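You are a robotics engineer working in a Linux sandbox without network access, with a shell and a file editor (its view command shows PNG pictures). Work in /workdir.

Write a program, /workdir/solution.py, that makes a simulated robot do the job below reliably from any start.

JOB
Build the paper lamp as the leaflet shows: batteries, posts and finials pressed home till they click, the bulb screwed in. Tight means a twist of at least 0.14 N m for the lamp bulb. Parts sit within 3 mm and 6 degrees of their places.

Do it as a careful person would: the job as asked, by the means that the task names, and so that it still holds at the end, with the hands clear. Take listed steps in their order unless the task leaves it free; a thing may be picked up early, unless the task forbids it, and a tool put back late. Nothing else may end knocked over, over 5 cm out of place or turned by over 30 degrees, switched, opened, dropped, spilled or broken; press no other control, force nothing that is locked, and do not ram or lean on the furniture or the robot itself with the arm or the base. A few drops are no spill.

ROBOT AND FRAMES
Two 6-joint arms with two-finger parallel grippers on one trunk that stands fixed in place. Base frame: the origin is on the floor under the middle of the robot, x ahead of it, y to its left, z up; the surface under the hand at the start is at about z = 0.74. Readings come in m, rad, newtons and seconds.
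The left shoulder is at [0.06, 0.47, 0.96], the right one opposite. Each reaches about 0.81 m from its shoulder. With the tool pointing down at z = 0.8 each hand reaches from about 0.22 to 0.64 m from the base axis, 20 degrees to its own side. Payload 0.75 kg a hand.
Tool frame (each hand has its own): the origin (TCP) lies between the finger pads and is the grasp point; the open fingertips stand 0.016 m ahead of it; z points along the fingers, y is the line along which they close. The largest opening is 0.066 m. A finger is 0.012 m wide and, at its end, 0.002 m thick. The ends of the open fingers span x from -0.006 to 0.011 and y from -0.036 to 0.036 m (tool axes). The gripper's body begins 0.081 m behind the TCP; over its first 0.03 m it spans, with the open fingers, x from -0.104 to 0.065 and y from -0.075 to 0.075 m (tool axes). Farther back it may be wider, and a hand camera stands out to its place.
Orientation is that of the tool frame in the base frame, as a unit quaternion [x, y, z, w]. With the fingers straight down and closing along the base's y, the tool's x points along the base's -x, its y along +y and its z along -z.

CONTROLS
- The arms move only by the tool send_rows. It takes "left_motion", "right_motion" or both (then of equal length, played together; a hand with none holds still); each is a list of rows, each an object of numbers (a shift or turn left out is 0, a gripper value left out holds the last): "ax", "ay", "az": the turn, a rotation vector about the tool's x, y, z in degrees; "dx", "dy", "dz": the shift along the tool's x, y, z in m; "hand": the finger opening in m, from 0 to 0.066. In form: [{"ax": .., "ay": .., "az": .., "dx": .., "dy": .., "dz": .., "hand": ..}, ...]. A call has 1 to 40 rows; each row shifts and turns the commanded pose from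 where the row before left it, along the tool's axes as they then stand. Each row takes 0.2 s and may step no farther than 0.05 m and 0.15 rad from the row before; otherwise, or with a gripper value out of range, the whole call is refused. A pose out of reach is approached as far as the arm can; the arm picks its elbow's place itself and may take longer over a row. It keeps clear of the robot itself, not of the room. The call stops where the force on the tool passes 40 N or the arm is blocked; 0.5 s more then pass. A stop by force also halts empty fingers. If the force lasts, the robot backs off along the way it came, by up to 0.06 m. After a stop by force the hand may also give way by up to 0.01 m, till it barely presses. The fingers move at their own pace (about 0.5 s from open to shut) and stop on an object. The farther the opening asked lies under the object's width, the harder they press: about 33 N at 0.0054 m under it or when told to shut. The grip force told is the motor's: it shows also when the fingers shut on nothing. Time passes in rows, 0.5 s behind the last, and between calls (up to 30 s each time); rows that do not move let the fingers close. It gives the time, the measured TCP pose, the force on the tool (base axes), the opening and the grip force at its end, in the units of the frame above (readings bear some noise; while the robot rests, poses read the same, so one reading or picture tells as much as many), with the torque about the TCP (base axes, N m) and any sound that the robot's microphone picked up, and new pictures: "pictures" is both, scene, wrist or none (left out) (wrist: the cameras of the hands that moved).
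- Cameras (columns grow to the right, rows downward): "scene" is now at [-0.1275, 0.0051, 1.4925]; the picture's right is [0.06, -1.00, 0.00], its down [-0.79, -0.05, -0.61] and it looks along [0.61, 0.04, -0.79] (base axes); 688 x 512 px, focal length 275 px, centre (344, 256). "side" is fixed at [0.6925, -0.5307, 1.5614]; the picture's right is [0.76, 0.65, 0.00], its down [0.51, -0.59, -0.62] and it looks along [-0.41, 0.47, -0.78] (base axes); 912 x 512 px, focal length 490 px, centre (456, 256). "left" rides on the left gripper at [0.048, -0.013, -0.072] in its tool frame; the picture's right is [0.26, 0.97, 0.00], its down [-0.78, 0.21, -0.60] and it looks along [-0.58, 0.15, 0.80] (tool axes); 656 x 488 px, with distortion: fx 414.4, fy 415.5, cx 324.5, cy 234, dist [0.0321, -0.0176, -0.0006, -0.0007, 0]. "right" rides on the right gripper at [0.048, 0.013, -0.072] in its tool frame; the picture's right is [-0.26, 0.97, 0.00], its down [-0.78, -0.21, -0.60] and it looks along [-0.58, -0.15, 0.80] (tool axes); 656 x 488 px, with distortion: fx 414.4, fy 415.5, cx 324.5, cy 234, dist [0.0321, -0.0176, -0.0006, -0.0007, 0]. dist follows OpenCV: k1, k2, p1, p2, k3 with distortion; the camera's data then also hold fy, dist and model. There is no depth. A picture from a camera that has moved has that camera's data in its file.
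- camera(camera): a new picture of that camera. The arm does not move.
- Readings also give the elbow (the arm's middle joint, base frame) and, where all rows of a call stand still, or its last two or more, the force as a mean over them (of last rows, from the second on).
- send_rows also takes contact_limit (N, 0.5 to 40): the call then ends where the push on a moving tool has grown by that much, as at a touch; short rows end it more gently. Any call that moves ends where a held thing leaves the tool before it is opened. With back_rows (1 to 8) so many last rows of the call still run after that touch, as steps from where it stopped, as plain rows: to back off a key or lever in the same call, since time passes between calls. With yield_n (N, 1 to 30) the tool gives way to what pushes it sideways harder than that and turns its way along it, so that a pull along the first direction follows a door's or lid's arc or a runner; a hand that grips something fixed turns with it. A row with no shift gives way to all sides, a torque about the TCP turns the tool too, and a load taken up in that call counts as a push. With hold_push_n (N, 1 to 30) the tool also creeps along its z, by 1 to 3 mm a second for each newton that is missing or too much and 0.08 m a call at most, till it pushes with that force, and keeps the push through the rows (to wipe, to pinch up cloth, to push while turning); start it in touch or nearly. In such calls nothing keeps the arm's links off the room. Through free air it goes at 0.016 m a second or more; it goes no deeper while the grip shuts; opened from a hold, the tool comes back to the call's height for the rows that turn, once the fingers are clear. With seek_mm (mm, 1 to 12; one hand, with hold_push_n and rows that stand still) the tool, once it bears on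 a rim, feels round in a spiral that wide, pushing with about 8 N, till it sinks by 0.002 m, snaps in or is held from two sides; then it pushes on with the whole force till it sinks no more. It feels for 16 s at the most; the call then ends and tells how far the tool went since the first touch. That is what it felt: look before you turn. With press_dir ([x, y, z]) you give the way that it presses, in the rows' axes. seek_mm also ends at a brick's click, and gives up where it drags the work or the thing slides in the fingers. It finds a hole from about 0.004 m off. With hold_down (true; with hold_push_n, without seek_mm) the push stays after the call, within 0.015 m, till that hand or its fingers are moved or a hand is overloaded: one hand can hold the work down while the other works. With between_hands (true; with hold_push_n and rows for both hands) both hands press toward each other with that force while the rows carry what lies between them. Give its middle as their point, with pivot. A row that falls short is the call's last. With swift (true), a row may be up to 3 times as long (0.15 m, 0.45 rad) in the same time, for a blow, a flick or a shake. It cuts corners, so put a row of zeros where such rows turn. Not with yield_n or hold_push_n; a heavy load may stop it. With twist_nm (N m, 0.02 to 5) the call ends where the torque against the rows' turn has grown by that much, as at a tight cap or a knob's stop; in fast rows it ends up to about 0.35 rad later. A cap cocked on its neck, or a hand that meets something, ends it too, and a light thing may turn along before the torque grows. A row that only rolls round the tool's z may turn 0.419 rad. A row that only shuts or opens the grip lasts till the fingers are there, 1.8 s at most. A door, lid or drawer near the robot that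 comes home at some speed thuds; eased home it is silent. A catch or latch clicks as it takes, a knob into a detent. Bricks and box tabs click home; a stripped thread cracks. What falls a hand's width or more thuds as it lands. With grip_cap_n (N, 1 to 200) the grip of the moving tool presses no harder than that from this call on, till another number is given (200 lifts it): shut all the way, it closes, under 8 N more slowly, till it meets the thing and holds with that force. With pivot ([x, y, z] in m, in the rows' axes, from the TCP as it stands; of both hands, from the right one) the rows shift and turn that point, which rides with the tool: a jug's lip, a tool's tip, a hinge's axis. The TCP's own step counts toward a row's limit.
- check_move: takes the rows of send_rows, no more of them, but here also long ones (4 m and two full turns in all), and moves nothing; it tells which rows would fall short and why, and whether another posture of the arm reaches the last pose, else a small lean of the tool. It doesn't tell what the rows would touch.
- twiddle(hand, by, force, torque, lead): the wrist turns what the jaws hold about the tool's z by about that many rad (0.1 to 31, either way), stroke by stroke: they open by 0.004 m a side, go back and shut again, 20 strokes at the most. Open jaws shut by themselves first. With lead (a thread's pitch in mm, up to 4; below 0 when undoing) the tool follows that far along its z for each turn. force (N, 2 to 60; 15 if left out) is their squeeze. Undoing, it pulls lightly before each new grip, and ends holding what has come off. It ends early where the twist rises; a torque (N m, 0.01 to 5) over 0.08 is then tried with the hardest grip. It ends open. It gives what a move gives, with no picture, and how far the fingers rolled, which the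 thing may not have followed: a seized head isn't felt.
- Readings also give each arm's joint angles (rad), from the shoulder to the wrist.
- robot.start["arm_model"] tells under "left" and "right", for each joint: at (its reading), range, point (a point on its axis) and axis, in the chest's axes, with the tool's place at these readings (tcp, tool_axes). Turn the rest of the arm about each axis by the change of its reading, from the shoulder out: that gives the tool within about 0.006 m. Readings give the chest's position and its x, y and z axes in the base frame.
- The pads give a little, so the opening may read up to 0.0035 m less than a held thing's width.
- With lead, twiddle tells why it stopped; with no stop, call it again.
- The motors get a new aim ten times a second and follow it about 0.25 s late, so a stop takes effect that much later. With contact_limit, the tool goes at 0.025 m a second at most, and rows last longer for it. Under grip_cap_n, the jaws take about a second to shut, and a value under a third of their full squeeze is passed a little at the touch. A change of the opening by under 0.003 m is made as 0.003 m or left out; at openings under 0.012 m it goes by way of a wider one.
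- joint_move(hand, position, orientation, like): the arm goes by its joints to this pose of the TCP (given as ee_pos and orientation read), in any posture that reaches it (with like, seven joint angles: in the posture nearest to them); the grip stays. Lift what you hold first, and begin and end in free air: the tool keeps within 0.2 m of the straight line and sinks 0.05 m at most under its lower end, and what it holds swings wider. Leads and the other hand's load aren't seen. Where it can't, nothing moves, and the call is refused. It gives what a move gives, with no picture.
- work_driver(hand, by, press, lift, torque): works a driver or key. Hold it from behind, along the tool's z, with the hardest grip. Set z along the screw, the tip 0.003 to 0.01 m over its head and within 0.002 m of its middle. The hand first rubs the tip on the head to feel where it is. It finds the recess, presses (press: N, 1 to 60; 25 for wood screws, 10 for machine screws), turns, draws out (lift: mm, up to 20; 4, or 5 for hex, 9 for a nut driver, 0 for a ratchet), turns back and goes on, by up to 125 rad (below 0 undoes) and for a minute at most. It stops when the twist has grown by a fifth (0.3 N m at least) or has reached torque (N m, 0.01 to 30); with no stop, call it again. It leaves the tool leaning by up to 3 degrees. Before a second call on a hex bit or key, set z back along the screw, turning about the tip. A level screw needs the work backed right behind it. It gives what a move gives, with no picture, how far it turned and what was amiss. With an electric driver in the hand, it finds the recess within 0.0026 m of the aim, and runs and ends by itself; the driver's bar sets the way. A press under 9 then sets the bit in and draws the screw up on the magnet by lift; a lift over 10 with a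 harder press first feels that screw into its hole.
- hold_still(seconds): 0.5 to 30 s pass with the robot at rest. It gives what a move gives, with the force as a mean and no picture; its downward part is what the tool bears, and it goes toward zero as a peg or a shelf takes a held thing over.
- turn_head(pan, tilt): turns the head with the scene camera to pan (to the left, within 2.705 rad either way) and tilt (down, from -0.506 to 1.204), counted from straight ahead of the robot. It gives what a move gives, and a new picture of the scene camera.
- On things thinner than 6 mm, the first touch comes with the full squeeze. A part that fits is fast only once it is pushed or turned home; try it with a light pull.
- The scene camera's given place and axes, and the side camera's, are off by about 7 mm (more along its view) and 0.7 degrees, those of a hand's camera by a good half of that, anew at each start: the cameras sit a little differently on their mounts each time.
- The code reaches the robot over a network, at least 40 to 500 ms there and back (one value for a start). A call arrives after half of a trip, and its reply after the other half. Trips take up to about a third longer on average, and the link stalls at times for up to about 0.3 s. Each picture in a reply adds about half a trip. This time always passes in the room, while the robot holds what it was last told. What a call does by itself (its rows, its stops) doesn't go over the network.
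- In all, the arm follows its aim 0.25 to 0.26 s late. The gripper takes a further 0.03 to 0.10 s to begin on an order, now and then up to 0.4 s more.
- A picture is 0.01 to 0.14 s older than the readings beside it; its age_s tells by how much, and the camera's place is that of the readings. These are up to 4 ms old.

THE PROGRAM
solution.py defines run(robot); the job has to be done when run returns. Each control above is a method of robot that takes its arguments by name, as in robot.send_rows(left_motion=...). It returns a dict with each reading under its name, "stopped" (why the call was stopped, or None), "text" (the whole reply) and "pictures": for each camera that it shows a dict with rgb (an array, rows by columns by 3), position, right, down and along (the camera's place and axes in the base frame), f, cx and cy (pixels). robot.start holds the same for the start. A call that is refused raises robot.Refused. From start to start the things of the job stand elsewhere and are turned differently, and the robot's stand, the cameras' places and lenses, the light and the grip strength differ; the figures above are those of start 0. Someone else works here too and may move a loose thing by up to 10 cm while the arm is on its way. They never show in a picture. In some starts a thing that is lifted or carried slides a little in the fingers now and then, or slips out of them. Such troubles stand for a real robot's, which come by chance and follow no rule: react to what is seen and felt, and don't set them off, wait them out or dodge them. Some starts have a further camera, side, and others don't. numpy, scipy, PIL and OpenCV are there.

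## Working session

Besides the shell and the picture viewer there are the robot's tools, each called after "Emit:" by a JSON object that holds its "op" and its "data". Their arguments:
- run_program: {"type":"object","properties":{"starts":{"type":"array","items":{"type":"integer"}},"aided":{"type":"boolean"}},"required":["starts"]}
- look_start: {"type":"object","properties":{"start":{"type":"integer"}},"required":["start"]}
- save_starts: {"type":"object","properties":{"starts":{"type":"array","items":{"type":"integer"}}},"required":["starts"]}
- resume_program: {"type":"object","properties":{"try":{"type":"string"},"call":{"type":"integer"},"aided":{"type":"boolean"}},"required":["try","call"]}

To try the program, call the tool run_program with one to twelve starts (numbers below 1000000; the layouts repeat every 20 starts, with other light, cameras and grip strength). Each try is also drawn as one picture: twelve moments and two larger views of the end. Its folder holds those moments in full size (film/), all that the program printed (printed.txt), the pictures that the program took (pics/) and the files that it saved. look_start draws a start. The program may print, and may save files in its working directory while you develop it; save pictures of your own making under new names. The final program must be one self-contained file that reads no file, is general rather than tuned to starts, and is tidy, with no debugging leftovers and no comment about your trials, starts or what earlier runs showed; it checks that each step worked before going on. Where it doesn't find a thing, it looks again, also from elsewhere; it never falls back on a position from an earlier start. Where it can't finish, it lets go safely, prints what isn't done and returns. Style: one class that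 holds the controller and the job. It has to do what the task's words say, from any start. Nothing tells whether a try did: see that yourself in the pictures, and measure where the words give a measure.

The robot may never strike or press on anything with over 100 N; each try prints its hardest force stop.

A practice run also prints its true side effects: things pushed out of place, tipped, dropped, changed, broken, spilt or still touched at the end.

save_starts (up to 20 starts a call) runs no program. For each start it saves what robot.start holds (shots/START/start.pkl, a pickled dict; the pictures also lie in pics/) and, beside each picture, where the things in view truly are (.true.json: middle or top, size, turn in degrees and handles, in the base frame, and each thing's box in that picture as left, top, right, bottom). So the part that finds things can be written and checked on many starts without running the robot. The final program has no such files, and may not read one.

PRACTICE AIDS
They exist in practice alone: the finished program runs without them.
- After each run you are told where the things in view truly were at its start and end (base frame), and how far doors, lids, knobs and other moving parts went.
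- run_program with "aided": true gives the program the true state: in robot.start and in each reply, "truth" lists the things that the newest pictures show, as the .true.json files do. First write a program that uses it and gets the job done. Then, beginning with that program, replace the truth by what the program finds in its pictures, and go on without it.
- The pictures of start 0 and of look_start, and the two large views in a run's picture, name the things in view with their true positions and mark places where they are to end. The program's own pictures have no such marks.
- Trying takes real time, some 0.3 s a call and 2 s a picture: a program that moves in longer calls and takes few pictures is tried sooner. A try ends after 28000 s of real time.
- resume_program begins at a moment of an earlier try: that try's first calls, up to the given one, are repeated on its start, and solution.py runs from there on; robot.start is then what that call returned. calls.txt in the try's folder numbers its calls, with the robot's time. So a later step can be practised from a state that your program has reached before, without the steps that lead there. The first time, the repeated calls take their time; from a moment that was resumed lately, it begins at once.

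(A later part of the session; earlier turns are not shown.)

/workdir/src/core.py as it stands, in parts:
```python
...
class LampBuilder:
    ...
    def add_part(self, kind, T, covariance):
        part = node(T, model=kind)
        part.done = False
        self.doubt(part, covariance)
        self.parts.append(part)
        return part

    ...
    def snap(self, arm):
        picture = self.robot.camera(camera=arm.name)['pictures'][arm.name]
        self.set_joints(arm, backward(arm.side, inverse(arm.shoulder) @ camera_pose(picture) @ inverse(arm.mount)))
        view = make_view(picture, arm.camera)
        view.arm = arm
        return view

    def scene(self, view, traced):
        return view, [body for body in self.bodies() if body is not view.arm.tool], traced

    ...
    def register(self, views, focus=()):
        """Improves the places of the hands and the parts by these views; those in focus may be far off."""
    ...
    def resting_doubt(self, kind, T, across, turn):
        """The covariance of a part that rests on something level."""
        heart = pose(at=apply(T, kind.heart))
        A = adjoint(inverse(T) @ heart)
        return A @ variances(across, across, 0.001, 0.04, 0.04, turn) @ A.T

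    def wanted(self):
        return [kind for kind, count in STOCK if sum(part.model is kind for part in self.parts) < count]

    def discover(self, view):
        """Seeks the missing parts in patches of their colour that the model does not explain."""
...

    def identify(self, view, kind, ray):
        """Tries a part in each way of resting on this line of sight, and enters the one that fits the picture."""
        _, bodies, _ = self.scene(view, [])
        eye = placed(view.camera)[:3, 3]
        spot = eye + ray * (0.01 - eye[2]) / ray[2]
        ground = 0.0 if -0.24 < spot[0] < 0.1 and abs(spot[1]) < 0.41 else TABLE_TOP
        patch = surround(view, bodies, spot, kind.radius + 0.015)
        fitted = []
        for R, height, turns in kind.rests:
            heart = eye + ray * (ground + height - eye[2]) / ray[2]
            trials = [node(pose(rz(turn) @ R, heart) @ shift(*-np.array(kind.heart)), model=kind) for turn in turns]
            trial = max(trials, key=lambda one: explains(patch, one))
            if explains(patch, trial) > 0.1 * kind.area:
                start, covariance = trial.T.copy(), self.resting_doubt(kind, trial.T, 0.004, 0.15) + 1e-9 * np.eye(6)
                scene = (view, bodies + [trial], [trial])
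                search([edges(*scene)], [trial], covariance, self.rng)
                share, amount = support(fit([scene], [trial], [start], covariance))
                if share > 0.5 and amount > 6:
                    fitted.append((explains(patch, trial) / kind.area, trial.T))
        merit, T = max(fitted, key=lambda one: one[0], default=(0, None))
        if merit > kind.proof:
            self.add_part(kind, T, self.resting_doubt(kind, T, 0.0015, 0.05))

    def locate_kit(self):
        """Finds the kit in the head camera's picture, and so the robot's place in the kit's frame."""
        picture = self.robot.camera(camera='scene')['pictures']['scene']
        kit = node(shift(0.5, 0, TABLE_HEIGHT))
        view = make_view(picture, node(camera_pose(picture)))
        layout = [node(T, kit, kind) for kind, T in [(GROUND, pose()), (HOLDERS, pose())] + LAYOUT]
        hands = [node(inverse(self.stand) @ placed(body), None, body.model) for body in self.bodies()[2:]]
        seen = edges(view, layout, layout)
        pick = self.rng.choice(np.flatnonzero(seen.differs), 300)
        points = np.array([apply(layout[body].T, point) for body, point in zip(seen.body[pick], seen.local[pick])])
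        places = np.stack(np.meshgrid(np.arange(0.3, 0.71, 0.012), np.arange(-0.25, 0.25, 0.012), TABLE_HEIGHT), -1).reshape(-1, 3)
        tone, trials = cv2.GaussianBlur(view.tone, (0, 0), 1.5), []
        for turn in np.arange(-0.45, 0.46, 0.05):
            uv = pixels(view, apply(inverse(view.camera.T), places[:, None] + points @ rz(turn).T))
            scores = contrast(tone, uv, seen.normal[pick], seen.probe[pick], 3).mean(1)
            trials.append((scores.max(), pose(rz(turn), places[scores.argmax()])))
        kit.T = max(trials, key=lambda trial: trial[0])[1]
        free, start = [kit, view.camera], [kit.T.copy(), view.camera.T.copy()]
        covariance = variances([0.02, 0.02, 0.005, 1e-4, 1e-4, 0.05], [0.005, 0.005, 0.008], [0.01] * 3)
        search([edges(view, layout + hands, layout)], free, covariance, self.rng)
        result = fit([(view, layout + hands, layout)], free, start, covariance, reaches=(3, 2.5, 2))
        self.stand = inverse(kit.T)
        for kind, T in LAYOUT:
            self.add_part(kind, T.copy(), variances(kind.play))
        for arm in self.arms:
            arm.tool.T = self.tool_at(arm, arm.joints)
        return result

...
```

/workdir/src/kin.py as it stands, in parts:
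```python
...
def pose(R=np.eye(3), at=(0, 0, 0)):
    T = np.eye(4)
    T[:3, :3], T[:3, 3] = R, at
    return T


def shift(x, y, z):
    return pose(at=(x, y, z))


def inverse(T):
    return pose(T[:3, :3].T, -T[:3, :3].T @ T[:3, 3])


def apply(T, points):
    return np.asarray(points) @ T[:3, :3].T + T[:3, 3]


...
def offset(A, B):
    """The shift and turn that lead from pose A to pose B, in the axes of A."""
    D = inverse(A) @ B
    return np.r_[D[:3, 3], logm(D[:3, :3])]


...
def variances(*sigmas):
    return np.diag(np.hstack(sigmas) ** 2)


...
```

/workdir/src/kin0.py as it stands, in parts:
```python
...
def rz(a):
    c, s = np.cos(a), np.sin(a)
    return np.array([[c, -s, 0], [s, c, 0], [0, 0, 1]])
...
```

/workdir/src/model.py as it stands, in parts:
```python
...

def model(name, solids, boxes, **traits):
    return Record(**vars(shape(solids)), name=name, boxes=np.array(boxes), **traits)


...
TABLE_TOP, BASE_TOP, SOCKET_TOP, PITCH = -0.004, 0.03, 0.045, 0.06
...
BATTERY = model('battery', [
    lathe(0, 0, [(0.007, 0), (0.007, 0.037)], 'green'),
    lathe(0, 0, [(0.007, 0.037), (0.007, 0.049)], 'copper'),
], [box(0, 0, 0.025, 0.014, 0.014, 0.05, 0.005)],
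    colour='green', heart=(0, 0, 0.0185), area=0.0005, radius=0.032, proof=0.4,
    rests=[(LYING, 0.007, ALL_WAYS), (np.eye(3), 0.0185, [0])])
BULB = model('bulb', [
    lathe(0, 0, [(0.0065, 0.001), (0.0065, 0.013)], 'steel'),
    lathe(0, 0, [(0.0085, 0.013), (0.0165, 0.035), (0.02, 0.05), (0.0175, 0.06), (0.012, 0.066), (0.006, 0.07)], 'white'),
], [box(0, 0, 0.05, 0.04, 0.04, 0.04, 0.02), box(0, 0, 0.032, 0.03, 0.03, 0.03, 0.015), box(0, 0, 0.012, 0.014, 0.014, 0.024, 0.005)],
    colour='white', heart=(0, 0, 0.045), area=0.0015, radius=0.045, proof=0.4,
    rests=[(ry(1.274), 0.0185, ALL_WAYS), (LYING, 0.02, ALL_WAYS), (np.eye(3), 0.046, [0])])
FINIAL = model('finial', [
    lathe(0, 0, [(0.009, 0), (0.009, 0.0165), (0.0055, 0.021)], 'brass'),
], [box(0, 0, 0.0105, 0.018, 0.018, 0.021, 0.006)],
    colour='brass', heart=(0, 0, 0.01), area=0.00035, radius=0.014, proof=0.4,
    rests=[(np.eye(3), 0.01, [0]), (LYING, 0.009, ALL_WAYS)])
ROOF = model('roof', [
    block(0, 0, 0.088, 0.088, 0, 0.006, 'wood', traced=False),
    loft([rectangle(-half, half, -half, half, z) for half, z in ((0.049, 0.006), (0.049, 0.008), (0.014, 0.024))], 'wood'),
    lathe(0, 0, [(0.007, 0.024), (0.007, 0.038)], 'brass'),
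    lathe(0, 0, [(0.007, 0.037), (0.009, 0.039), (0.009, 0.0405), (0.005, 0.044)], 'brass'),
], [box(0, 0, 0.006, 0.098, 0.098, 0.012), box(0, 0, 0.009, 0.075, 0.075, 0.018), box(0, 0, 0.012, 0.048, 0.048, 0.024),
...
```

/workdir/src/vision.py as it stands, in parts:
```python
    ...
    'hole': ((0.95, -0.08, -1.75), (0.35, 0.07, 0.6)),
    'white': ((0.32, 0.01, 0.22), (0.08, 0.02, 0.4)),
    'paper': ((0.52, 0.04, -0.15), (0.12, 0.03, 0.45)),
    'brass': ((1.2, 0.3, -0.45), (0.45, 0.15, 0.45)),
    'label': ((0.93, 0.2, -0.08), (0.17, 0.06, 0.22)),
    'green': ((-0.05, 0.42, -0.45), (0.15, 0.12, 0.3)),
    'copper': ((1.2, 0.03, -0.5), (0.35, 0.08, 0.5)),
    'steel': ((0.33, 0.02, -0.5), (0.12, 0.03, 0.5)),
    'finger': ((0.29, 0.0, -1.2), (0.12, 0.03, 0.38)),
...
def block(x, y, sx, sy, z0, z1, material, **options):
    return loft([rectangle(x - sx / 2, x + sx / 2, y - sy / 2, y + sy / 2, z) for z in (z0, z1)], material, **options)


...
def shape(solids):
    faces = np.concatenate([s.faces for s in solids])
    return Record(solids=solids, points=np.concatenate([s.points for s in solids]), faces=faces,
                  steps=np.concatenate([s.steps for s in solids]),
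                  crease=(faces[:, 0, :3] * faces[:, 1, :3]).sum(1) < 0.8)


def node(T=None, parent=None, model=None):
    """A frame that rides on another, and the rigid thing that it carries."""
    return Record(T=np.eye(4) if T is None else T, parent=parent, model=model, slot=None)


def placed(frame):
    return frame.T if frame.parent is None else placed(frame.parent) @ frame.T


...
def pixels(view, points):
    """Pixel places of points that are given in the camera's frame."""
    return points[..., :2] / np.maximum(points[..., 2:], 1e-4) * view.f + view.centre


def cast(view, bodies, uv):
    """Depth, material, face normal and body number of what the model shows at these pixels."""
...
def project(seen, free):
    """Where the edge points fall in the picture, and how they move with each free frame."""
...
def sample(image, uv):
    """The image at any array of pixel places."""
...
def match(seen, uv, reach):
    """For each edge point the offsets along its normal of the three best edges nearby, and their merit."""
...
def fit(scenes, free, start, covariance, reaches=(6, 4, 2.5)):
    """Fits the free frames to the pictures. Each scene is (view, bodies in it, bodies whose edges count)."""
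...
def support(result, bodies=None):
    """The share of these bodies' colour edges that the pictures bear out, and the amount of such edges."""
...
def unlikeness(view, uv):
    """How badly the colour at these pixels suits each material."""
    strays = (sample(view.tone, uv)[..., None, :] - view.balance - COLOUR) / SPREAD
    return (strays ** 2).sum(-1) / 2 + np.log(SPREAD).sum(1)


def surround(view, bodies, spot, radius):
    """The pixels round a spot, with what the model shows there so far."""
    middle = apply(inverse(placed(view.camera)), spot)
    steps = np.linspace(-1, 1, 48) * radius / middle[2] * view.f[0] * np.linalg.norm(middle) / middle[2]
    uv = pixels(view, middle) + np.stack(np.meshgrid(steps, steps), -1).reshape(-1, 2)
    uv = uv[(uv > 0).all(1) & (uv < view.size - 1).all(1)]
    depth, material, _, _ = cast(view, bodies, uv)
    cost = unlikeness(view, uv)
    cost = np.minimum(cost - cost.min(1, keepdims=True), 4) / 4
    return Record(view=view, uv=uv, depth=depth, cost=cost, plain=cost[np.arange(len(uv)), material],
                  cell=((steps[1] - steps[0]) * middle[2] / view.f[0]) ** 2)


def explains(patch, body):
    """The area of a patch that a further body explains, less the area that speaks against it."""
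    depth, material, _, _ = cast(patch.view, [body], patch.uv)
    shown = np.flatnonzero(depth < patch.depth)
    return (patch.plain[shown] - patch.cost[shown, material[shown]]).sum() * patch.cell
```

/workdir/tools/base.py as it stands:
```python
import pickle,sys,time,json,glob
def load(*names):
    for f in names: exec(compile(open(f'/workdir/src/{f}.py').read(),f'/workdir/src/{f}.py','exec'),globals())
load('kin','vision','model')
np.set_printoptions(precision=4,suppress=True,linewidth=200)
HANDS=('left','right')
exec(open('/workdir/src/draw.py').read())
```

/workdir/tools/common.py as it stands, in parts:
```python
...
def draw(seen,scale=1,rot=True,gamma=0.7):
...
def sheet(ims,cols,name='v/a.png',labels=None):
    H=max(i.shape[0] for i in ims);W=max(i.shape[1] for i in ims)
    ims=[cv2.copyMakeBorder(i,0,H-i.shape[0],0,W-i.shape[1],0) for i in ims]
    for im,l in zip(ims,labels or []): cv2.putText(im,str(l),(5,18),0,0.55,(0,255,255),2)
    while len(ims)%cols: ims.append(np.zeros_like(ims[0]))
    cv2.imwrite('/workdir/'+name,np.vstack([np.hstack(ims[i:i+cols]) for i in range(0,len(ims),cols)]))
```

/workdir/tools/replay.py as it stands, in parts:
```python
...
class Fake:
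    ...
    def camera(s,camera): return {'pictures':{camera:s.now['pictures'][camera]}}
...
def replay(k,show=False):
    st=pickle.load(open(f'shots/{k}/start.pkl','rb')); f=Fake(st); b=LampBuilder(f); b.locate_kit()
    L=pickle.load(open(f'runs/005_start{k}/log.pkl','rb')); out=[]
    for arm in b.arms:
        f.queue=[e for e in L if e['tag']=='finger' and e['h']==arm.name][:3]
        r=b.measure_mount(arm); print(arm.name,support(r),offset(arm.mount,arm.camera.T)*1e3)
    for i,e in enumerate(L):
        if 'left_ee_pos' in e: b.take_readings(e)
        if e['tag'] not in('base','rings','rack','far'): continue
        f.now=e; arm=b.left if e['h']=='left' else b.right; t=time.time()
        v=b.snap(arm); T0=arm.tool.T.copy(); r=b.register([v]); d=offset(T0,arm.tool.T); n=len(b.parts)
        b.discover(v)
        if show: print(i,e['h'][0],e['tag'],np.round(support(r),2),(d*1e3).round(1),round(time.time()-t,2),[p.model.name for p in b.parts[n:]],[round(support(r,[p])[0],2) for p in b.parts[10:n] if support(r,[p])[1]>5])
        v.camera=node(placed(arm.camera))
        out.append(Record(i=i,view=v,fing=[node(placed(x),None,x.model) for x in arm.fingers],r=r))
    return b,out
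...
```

```bash
cd /workdir; cat > tools/shapefit.py <<'E'
def shapefit(make,p,items,sigma=0.002,fixed=(),reaches=(5,4,3,2.5,2,2),show=None):
    """items: (node, covariance, [(view, other bodies)])"""
    p=np.array(p,float); p0=p.copy(); sig=np.full(len(p),sigma); sig[list(fixed)]=1e-7
    for reach in reaches:
        m=shape(make(p)); D=np.stack([(shape(make(p+1e-9*np.eye(len(p))[k])).points-m.points)/1e-9 for k in range(len(p))],-1)
        H=np.diag(1/sig**2); g=H@(p0-p); sup=[]; ims=[]
        for part,T0,cov,views in items:
            part.model=m; r=fit([(v,B+[part],[part]) for v,B in views],[part],[T0],cov,(reach+1,reach)); sup.append(support(r)[0])
            As=[];Bs=[];ys=[];ws=[]
            for seen in r.sights:
                if len(seen.body)<10: continue
                uv,J=project(seen,[part]); place,merit=match(seen,uv,reach)
                A=np.einsum('ni,nia->na',seen.normal,J); As.append(A); Bs.append(np.einsum('ni,nip->np',A[:,:3],D[seen.index]))
                tr=merit/(1+(place/(reach*0.6))**2)**2; c=tr.argmax(1); ar=np.arange(len(c)); ws.append(0.25*seen.weight*tr[ar,c]); ys.append(place[ar,c])
                if show and reach==reaches[-1]:
                    c0=uv.mean(0); w=max(np.ptp(uv,axis=0).max()*0.65,20); s=130/w; im=draw(seen,s,False); 
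                    ims.append((seen.weight.sum(),cv2.getRectSubPix(im,(260,260),tuple(float(x) for x in (c0+.5)*s))))
            A,B,y,wt=map(np.concatenate,(As,Bs,ys,ws)); Pi=np.linalg.inv(cov)
            AA=np.linalg.inv((A.T*wt)@A+Pi); AB=(A.T*wt)@B
            H+=(B.T*wt)@B-AB.T@AA@AB; g+=(B.T*wt)@y-AB.T@AA@((A.T*wt)@y-Pi@offset(T0,part.T))
        p+=np.linalg.solve(H,g)
    print(np.round(sup,2),(p*1e3).round(2),(np.sqrt(np.diag(np.linalg.inv(H)))*1e3).round(2))
    return p,[i for _,i in sorted(ims,key=lambda x:-x[0])[:show]]
E
cat > tools/sf1.py <<'E'
__name__='x'; exec(open('/workdir/tools/replay.py').read()); exec(open('/workdir/tools/shapefit.py').read()); load('shapes0')
R={k:replay(k) for k in(0,5)}
def items(kind):
    out=[]
    for k,(b,O) in R.items():
        for p in b.parts:
            if p.model is kind:
                if kind is FINIAL and p.T[2,2]<0.9: continue
                T=p.T.copy()
                if kind in(FINIAL,ROOF): T[2,3]=0; T[:3,:3]=rz(np.arctan2(T[1,0],T[0,0])); cov=variances(.002,.002,1e-5,1e-4,1e-4,.05)
                else: cov=b.resting_doubt(kind,T,.002,.05)+1e-9*np.eye(6)
                others=b.fixtures+[x for x in b.parts if x is not p and not(x.model is FINIAL and x.T[2,2]<.9)]
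                out.append((node(T.copy()),T,cov,[(o.view,others+o.fing) for o in O]))
    return out
ims=[]
for kind,make,p,fixed in((BATTERY,battery_solids,BATTERY_P,()),(BULB,bulb_solids,BULB_P,()),(FINIAL,finial_solids,FINIAL_P,()),(ROOF,roof_solids,ROOF_P,())):
    it=items(kind); p,im=shapefit(make,p,it,fixed=fixed,show=6,sigma=0.003); ims+=im
    acc={}
    for part,_,_,views in it:
        print('  ',(part.T[:3,3]*1e3).round(1),part.T[:3,2].round(3))
        for v,B in views:
            if not hasattr(v,'balance') or apply(inverse(v.camera.T),part.T[:3,3])[2]<0.05: continue
            pt=surround(v,B,apply(part.T,kind.heart),kind.radius)
            if not len(pt.uv): continue
            d,m,_,_=cast(v,[part],pt.uv); t=sample(v.tone,pt.uv)-v.balance
            for k in np.unique(m[d<pt.depth]): acc.setdefault(list(MATERIALS)[k],[]).append(t[(m==k)&(d<pt.depth)])
    for name,a in acc.items():
        a=np.concatenate(a); print('     ',name,np.percentile(a,[10,50,90],axis=0).T.round(2).tolist())
sheet(ims,6)
E
OMP_NUM_THREADS=1 python3 tools/sf1.py | sed 's/np.float64//g'
```

```text
left ((0.8968082386448485), (505.83245777472604)) [ 0.6214 -0.4148  1.1825  6.2536  0.6066  9.8011]
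right ((0.9975462076721971), (500.8957910139043)) [-2.7033  3.0231  5.5201  1.2106  6.2972 -5.2804]
left ((0.9472608533647034), (500.3687786382405)) [ 3.4383 -0.0345 -3.8417 -1.7418  3.5948 -0.0621]
right ((0.9793260960184988), (491.3116382652008)) [-2.9892  3.2856 -5.5645  0.9758 -0.2379  6.7637]
[0.92 0.9  0.89 0.86] [ 6.76 35.66 48.76] [0.04 0.13 0.16]
   [-121.4   -3.7    6.9] [-0.99  -0.143  0.002]
   [-197.9   55.7    6.7] [0.326 0.946 0.006]
   [-182.1   73.5    6.8] [ 0.177 -0.984  0.001]
   [-151.3  128.2    7.1] [-0.73  -0.683 -0.003]
      green [[-0.15, -0.06, 0.15], [0.31, 0.54, 0.68], [-0.85, -0.51, -0.19]]
      copper [[0.45, 0.97, 1.44], [0.0, 0.11, 0.2], [-0.94, -0.55, 0.15]]
[0.46 0.93] [ 7.28 13.27  7.32 19.43 40.9  20.33 47.95 19.2  58.25 13.53 65.6   6.15] [0.7  1.07 0.59 0.3  1.01 0.12 1.12 0.2  0.53 0.7  0.72 0.91]
   [-123.3 -134.8    4.3] [-0.021  0.948  0.319]
   [-154.9  -60.     0.9] [-0.002 -0.005  1.   ]
      white [[0.23, 0.35, 0.42], [0.01, 0.03, 0.04], [-0.1, 0.36, 0.54]]
      steel [[0.06, 0.1, 0.39], [-0.01, -0.0, 0.01], [-0.62, -0.33, -0.1]]
[0.95 0.93 0.95 0.92 0.91 0.94] [ 8.77 18.11  6.07 21.3 ] [0.05 0.21 0.12 0.17]
   [  88.5 -193.3    0. ] [ 0. -0.  1.]
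   [ -78.9 -154.1    0. ] [-0.  0.  1.]
   [ -46.9 -284.4    0. ] [-0. -0.  1.]
   [   7.1 -116.2   -0. ] [0. 0. 1.]
   [   0.6 -329.5    0. ] [-0.  0.  1.]
   [ -10.5 -378.6    0. ] [-0.  0.  1.]
      brass [[0.37, 1.07, 1.5], [0.06, 0.28, 0.39], [-0.88, -0.57, 0.06]]
[0.87 0.86] [ 7.54 49.07 10.22 16.24 22.76  7.9  41.33  9.91 42.19  7.99 44.09] [0.16 0.05 0.09 1.39 0.29 0.15 0.37 0.12 0.28 0.29 0.29]
   [  10.1 -190.2    0. ] [-0.  0.  1.]
   [  24.3 -232.4   -0. ] [-0.  0.  1.]
      wood [[0.27, 0.54, 0.9], [-0.09, -0.07, -0.05], [-0.84, -0.44, 0.0]]
      brass [[0.64, 1.45, 1.99], [0.06, 0.27, 0.41], [-1.62, -0.83, 0.2]]
```

View /workdir/v/a.png

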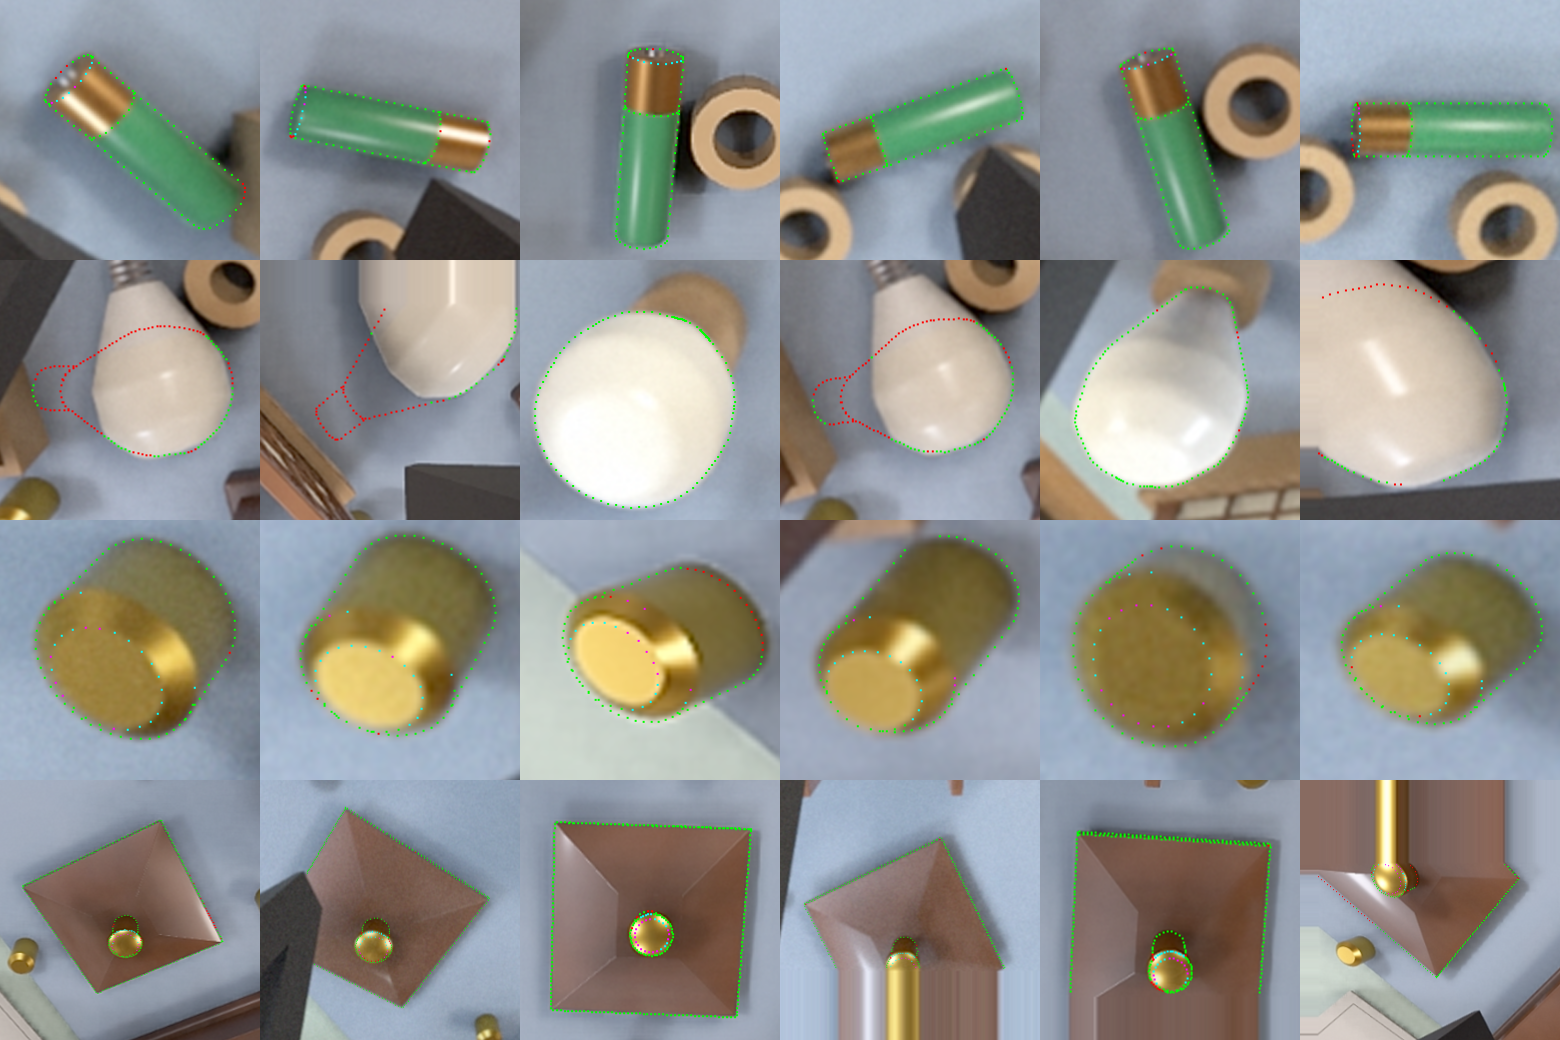

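```bash
cd /workdir; python3 - <<'E'
s=open('/workdir/src/model.py').read()
s=s.replace("""[(0.007, 0), (0.007, 0.037)], 'green')""","""[(0.0068, 0), (0.0068, 0.0357)], 'green')""").replace("[(0.007, 0.037), (0.007, 0.049)]","[(0.0068, 0.0357), (0.0068, 0.0488)]")
s=s.replace("[(0.009, 0), (0.009, 0.0165), (0.0055, 0.021)]","[(0.0088, 0), (0.0088, 0.018), (0.006, 0.0212)]")
s=s.replace("block(0, 0, 0.088, 0.088, 0, 0.006,","block(0, 0, 0.088, 0.088, 0, 0.008,").replace("((0.049, 0.006), (0.049, 0.008), (0.014, 0.024))","((0.049, 0.0078), (0.049, 0.0102), (0.016, 0.023))")
s=s.replace("[(0.007, 0.024), (0.007, 0.038)]","[(0.0079, 0.022), (0.0079, 0.041)]").replace("[(0.007, 0.037), (0.009, 0.039), (0.009, 0.0405), (0.005, 0.044)]","[(0.0079, 0.04), (0.0099, 0.0418), (0.0099, 0.0424), (0.008, 0.044)]")
s=s.replace("[(0.0085, 0.013), (0.0165, 0.035), (0.02, 0.05), (0.0175, 0.06), (0.012, 0.066), (0.006, 0.07)]","[(0.0085, 0.013), (0.0175, 0.037), (0.0202, 0.048), (0.019, 0.058), (0.0135, 0.0655), (0.006, 0.07)]")
open('/workdir/src/model.py','w').write(s)
s=open('/workdir/src/core.py').read()
s=s.replace("if share > 0.5 and amount > 6:","if share > 0.65 and amount > 6:")
open('/workdir/src/core.py','w').write(s)
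s=open('/workdir/src/vision.py').read()
s=s.replace("'green': ((-0.05, 0.42, -0.45), (0.15, 0.12, 0.3))","'green': ((-0.03, 0.52, -0.5), (0.13, 0.15, 0.3))").replace("'copper': ((1.2, 0.03, -0.5), (0.35, 0.08, 0.5))","'copper': ((1.0, 0.1, -0.5), (0.38, 0.08, 0.45))").replace("'brass': ((1.2, 0.3, -0.45), (0.45, 0.15, 0.45))","'brass': ((1.15, 0.28, -0.55), (0.45, 0.12, 0.45))").replace("'white': ((0.32, 0.01, 0.22), (0.08, 0.02, 0.4))","'white': ((0.34, 0.02, 0.3), (0.08, 0.018, 0.3))").replace("'steel': ((0.33, 0.02, -0.5), (0.12, 0.03, 0.5))","'steel': ((0.3, 0.01, -0.45), (0.12, 0.03, 0.5))")
open('/workdir/src/vision.py','w').write(s)
s=open('/workdir/tools/sf1.py').read()
s=s.replace("((BATTERY,battery_solids,BATTERY_P,()),(BULB,bulb_solids,BULB_P,()),(FINIAL,finial_solids,FINIAL_P,()),(ROOF,roof_solids,ROOF_P,()))","((BULB,bulb_solids,[0.0065, 0.013, 0.0085, 0.0175, 0.037, 0.0202, 0.048, 0.019, 0.058, 0.0135, 0.0655, 0.006],()),)").replace("show=6","show=12")
open('/workdir/tools/sf1.py','w').write(s)
E
OMP_NUM_THREADS=1 python3 tools/sf1.py | sed 's/np.float64//g'
```

```text
left ((0.8968082386448486), (505.83245777472604)) [ 0.6214 -0.4148  1.1825  6.2536  0.6066  9.8011]
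right ((0.9975462076721971), (500.89579101390416)) [-2.7033  3.0231  5.5201  1.2106  6.2972 -5.2804]
left ((0.9472608533647033), (500.3687786382403)) [ 3.4383 -0.0345 -3.8417 -1.7418  3.5948 -0.0621]
right ((0.9793260960184988), (491.31163826520094)) [-2.9892  3.2856 -5.5645  0.9758 -0.2379  6.7637]
[0.63 0.08] [ 5.5  14.26  7.91 17.84 38.23 20.38 46.78 19.76 57.87 14.12 65.82  5.13] [1.04 0.44 0.63 0.92 2.46 0.23 1.15 0.32 0.7  0.57 0.49 0.9 ]
   [-173.5  -96.6   17.8] [0.983 0.177 0.049]
   [-141.1  -92.1    5.3] [-0.408  0.866  0.29 ]
      white [[0.09, 0.36, 0.47], [-0.0, 0.03, 0.05], [-0.39, 0.22, 0.46]]
      steel [[0.0, 0.09, 0.34], [-0.02, -0.0, 0.03], [-0.52, -0.24, 0.44]]
```

View /workdir/v/a.png

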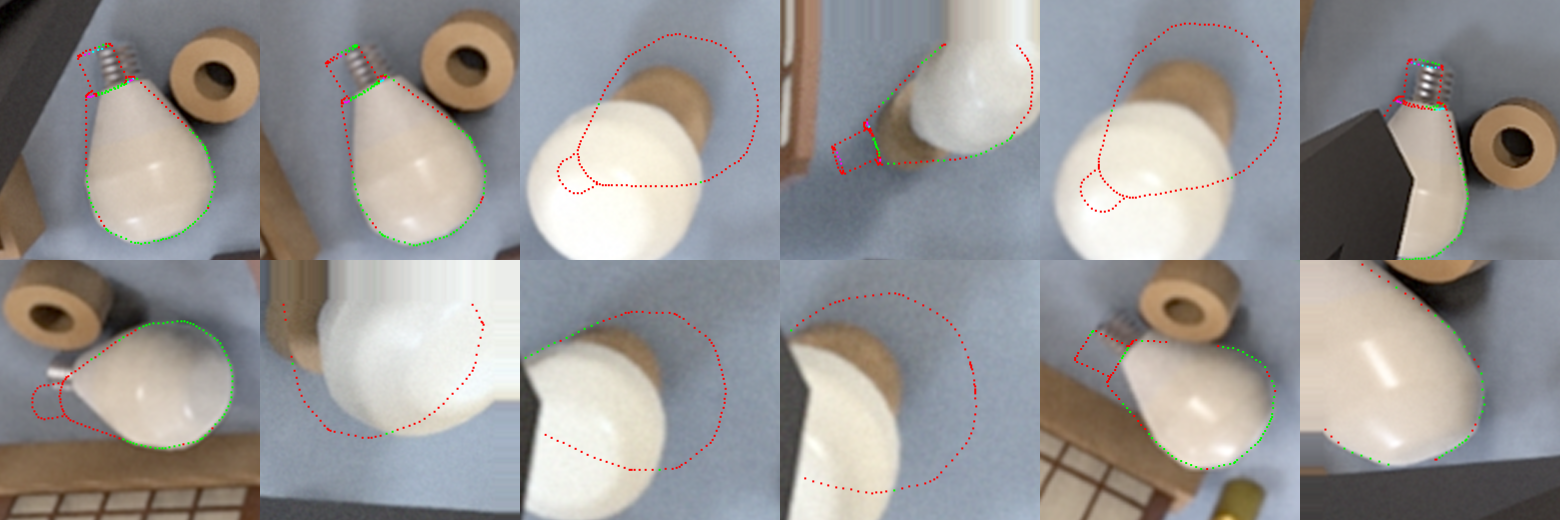

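```bash
cd /workdir; python3 - <<'E'
s=open('/workdir/src/core.py').read()
a=s.index("    def identify(self"); b=s.index("    def locate_kit")
s=s[:a]+'''    def identify(self, view, kind, ray):
        """Tries a part in each way of resting on this line of sight, and enters the one that fits the picture."""
        _, bodies, _ = self.scene(view, [])
        eye = placed(view.camera)[:3, 3]
        spot = eye + ray * (0.01 - eye[2]) / ray[2]
        ground = 0.0 if -0.24 < spot[0] < 0.1 and abs(spot[1]) < 0.41 else TABLE_TOP
        patch = surround(view, bodies, spot, kind.radius + 0.012)
        best, most = None, 0.0
        for R, height, turns in kind.rests:
            heart = eye + ray * (ground + height - eye[2]) / ray[2]

            def trial(x):
                return node(pose(rz(x[2]) @ R, heart + [x[0], x[1], 0]) @ shift(*-np.array(kind.heart)), model=kind)

            def gain(x):
                return explains(patch, trial(x))[0]

            x = np.array([0, 0, max(turns, key=lambda turn: gain((0, 0, turn)))], float)
            x, gained = climb(gain, x, np.array([0.004, 0.004, 0.16 * (len(turns) > 1)]))
            if gained > most:
                best, most = trial(x), gained
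        if best is None:
            return
        start, covariance = best.T.copy(), self.resting_doubt(kind, best.T, 0.003, 0.1) + 1e-9 * np.eye(6)
        share, _ = support(fit([(view, bodies + [best], [best])], [best], [start], covariance))
        gained, shown, whole = explains(patch, best)
        self.note('identify', kind.name, best.T[:3, 3], best.T[:3, 2], share, gained / max(shown, 1e-9), shown / max(whole, 1e-9))
        if share > 0.62 and shown > 0.8 * whole and gained > 0.45 * shown:
            self.add_part(kind, best.T, self.resting_doubt(kind, best.T, 0.0015, 0.05))

    def forget(self, part):
        self.parts = [other for other in self.parts if other is not part]

    def review(self, result):
        """Forgets the loose parts that are not where they were thought to be, and seeks the missing ones."""
        for part in self.parts:
            share, amount = support(result, [part])
            if part.parent is None and not part.done and part.model.rests and amount > 12 and share < 0.45:
                self.note('forget', part.model.name, part.T[:3, 3], share, amount)
                self.forget(part)
        for seen in result.sights:
            if self.wanted():
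                self.discover(seen.view)

    def look(self, *arms, focus=()):
        result = self.register([self.snap(arm) for arm in arms], focus)
        if result.good:
            self.review(result)
        return result

    def note(self, *things):
        pass

'''+s[b:]
open('/workdir/src/core.py','w').write(s)
s=open('/workdir/src/vision.py').read()
a=s.index("def surround(")
s=s[:a]+'''def surround(view, bodies, spot, radius):
    """The pixels round a spot, with what the model shows there so far."""
    middle = apply(inverse(placed(view.camera)), spot)
    steps = np.linspace(-1, 1, 56) * radius / middle[2] * view.f[0] * np.linalg.norm(middle) / middle[2]
    uv = pixels(view, middle) + np.stack(np.meshgrid(steps, steps), -1).reshape(-1, 2)
    depth, material, _, _ = cast(view, bodies, uv)
    depth[(uv < 0).any(1) | (uv > view.size - 1).any(1)] = 0
    cost = unlikeness(view, uv)
    cost = np.minimum(cost - cost.min(1, keepdims=True), 4) / 4
    return Record(view=view, uv=uv, depth=depth, cost=cost, plain=cost[np.arange(len(uv)), material])


def explains(patch, body):
    """How many pixels of a patch a further body explains, less those against it; how many show it; how many could."""
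    depth, material, _, owner = cast(patch.view, [body], patch.uv)
    shown = np.flatnonzero(depth < patch.depth)
    return (patch.plain[shown] - patch.cost[shown, material[shown]]).sum(), len(shown), (owner == 0).sum()


def climb(merit, x, steps):
    """The best place near x by a search along the axes with shrinking steps, and its merit."""
    best = merit(x)
    for scale in (1, 1, 1, 0.5, 0.5, 0.25):
        for step in np.diag(steps * scale)[steps > 0]:
            best, x = max([(best, x)] + [(merit(y), y) for y in (x + step, x - step)], key=lambda pair: pair[0])
    return x, best
'''
open('/workdir/src/vision.py','w').write(s)
s=open('/workdir/src/model.py').read()
import re
s=re.sub(r", proof=0\.\d","",s)
s=s.replace("def model(name, solids, boxes, **traits):","def model(name, solids, boxes, rests=(), **traits):").replace("boxes=np.array(boxes), **traits","boxes=np.array(boxes), rests=rests, **traits")
open('/workdir/src/model.py','w').write(s)
s=open('/workdir/tools/replay.py').read()
s=s.replace("b.discover(v)","b.review(r)").replace("b=LampBuilder(f);","b=LampBuilder(f); b.note=lambda *a: print('   ',*[np.round(x,3) if not isinstance(x,str) else x for x in a]);")
open('/workdir/tools/replay.py','w').write(s)
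E
OMP_NUM_THREADS=1 python3 tools/sf1.py | sed 's/np.float64//g'
```

```text
left ((0.8968082386448486), (505.83245777472604)) [ 0.6214 -0.4148  1.1825  6.2536  0.6066  9.8011]
right ((0.9975462076721971), (500.89579101390416)) [-2.7033  3.0231  5.5201  1.2106  6.2972 -5.2804]
    identify roof [ 0.009 -0.181 -0.   ] [0.002 0.006 1.   ] 0.347 0.581 0.617
    identify bulb [-0.117 -0.135  0.005] [-0.147  0.946  0.29 ] 1.0 0.932 0.204
    identify battery [-0.121 -0.004  0.007] [-0.989 -0.145  0.001] 0.97 0.886 0.974
    identify battery [-0.196  0.056  0.007] [-0.037  0.999 -0.001] 0.684 0.9 0.19
    identify finial [ 0.028 -0.203  0.009] [-0.813  0.582  0.   ] 0.587 0.884 1.0
    identify finial [ 0.087 -0.193 -0.   ] [-0.001 -0.001  1.   ] 1.0 0.832 0.997
    identify roof [ 0.009 -0.178  0.   ] [0.005 0.006 1.   ] 0.474 0.645 0.478
    identify bulb [ 0.137 -0.154  0.001] [-0.009  0.956  0.294] 0.17 0.194 0.693
    identify battery [-0.197  0.055  0.007] [0.316 0.949 0.003] 0.83 0.91 1.0
    identify bulb [-0.149 -0.132  0.02 ] [0.492 0.87  0.   ] 0.453 0.918 0.49
    identify finial [-0.08  -0.154 -0.   ] [ 0.004 -0.     1.   ] 1.0 0.892 0.98
    identify bulb [ 0.13  -0.052  0.016] [-0.258  0.966 -0.   ] 0.313 0.225 0.865
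    identify bulb [-0.174 -0.091  0.02 ] [0.998 0.067 0.005] 0.572 0.911 0.654
    identify roof [ 0.01 -0.19  0.  ] [0.003 0.002 1.   ] 0.945 0.973 0.901
    identify bulb [-0.173 -0.088  0.005] [0.956 0.035 0.291] 0.708 0.954 0.74
    identify finial [-0.047 -0.284  0.   ] [ 0.002 -0.003  1.   ] 0.988 0.803 1.0
    identify finial [ 0.106 -0.334  0.009] [-0.945  0.327 -0.   ] 0.812 0.589 1.0
    identify bulb [-0.171 -0.093  0.005] [0.951 0.099 0.293] 0.8 0.937 0.633
    forget finial [ 0.106 -0.335  0.009] 0.422 20.949
    identify bulb [-0.171 -0.095  0.005] [0.942 0.156 0.298] 0.871 0.929 0.969
    identify finial [ 0.098 -0.332 -0.   ] [ 0.001 -0.     1.   ] 0.937 0.853 1.0
    forget bulb [-0.17  -0.095  0.005] 0.271 16.822
    identify bulb [0.141 0.083 0.001] [-0.39   0.873  0.293] 0.216 0.302 0.122
    identify bulb [-0.174 -0.088  0.02 ] [1.    0.007 0.005] 0.64 0.925 1.0
left ((0.9472608533647033), (500.3687786382403)) [ 3.4383 -0.0345 -3.8417 -1.7418  3.5948 -0.0621]
right ((0.9793260960184988), (491.31163826520094)) [-2.9892  3.2856 -5.5645  0.9758 -0.2379  6.7637]
    identify roof [ 0.019 -0.223  0.   ] [ 0.001 -0.005  1.   ] 0.311 0.629 0.324
    identify bulb [-0.155 -0.06   0.001] [0.003 0.002 1.   ] 0.989 0.995 0.418
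    identify battery [-0.181  0.074  0.007] [ 0.169 -0.986  0.003] 0.873 0.786 0.904
    identify finial [ 0.007 -0.116 -0.   ] [-0.001 -0.002  1.   ] 0.863 0.701 1.0
    identify bulb [-0.156 -0.06   0.001] [0.024 0.001 1.   ] 0.823 0.992 0.686
    identify battery [-0.151  0.128  0.007] [-0.72  -0.694  0.   ] 0.898 0.874 1.0
    identify bulb [-0.155 -0.06   0.001] [ 0.001 -0.002  1.   ] 0.938 0.994 0.393
    identify bulb [-0.156 -0.06   0.001] [0.006 0.002 1.   ] 0.939 0.997 0.807
    identify roof [ 0.024 -0.233 -0.   ] [-0.002 -0.003  1.   ] 0.931 0.94 0.795
    identify finial [ 0.049 -0.234  0.009] [-0.998  0.061  0.   ] 0.622 0.86 0.841
    forget finial [ 0.049 -0.234  0.009] 0.24 23.074
    identify roof [ 0.024 -0.232  0.   ] [-0.005  0.001  1.   ] 0.881 0.893 0.948
    identify finial [ 0.049 -0.229  0.   ] [0. 0. 1.] 0.0 0.313 0.016
    identify finial [ 0.001 -0.329 -0.   ] [ 0.001 -0.003  1.   ] 0.98 0.741 1.0
    identify finial [-0.054 -0.399 -0.   ] [ 0.    -0.001  1.   ] 0.952 0.789 0.412
    forget bulb [-0.157 -0.06   0.001] 0.003 18.487
    identify bulb [-0.187 -0.076  0.02 ] [0.902 0.431 0.   ] 0.932 0.961 0.233
    identify finial [-0.01  -0.378 -0.   ] [-0.001  0.001  1.   ] 0.97 0.678 0.894
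    identify finial [-0.049 -0.405  0.009] [-0.652  0.758 -0.   ] 0.956 0.75 0.67
    identify bulb [-0.155 -0.06   0.001] [ 0.007 -0.008  1.   ] 0.826 0.986 0.901
    identify finial [-0.055 -0.399  0.   ] [0.001 0.001 1.   ] 0.772 0.221 1.0
    identify finial [-0.055 -0.409  0.009] [ 0.034  0.999 -0.002] 0.733 0.716 1.0
[0.7  0.95] [ 6.17 13.58  7.16 18.79 39.66 20.23 46.08 19.64 57.82 13.88 65.83  4.03] [0.44 0.43 0.29 0.45 1.3  0.12 0.96 0.16 0.47 0.4  0.43 1.05]
   [-173.9  -90.2   17.1] [0.997 0.046 0.063]
   [-154.9  -60.1    0.4] [-0.003 -0.004  1.   ]
      white [[0.26, 0.36, 0.42], [0.02, 0.03, 0.04], [0.04, 0.35, 0.56]]
      steel [[0.11, 0.26, 0.36], [-0.02, -0.01, 0.01], [-0.59, -0.4, -0.05]]
```

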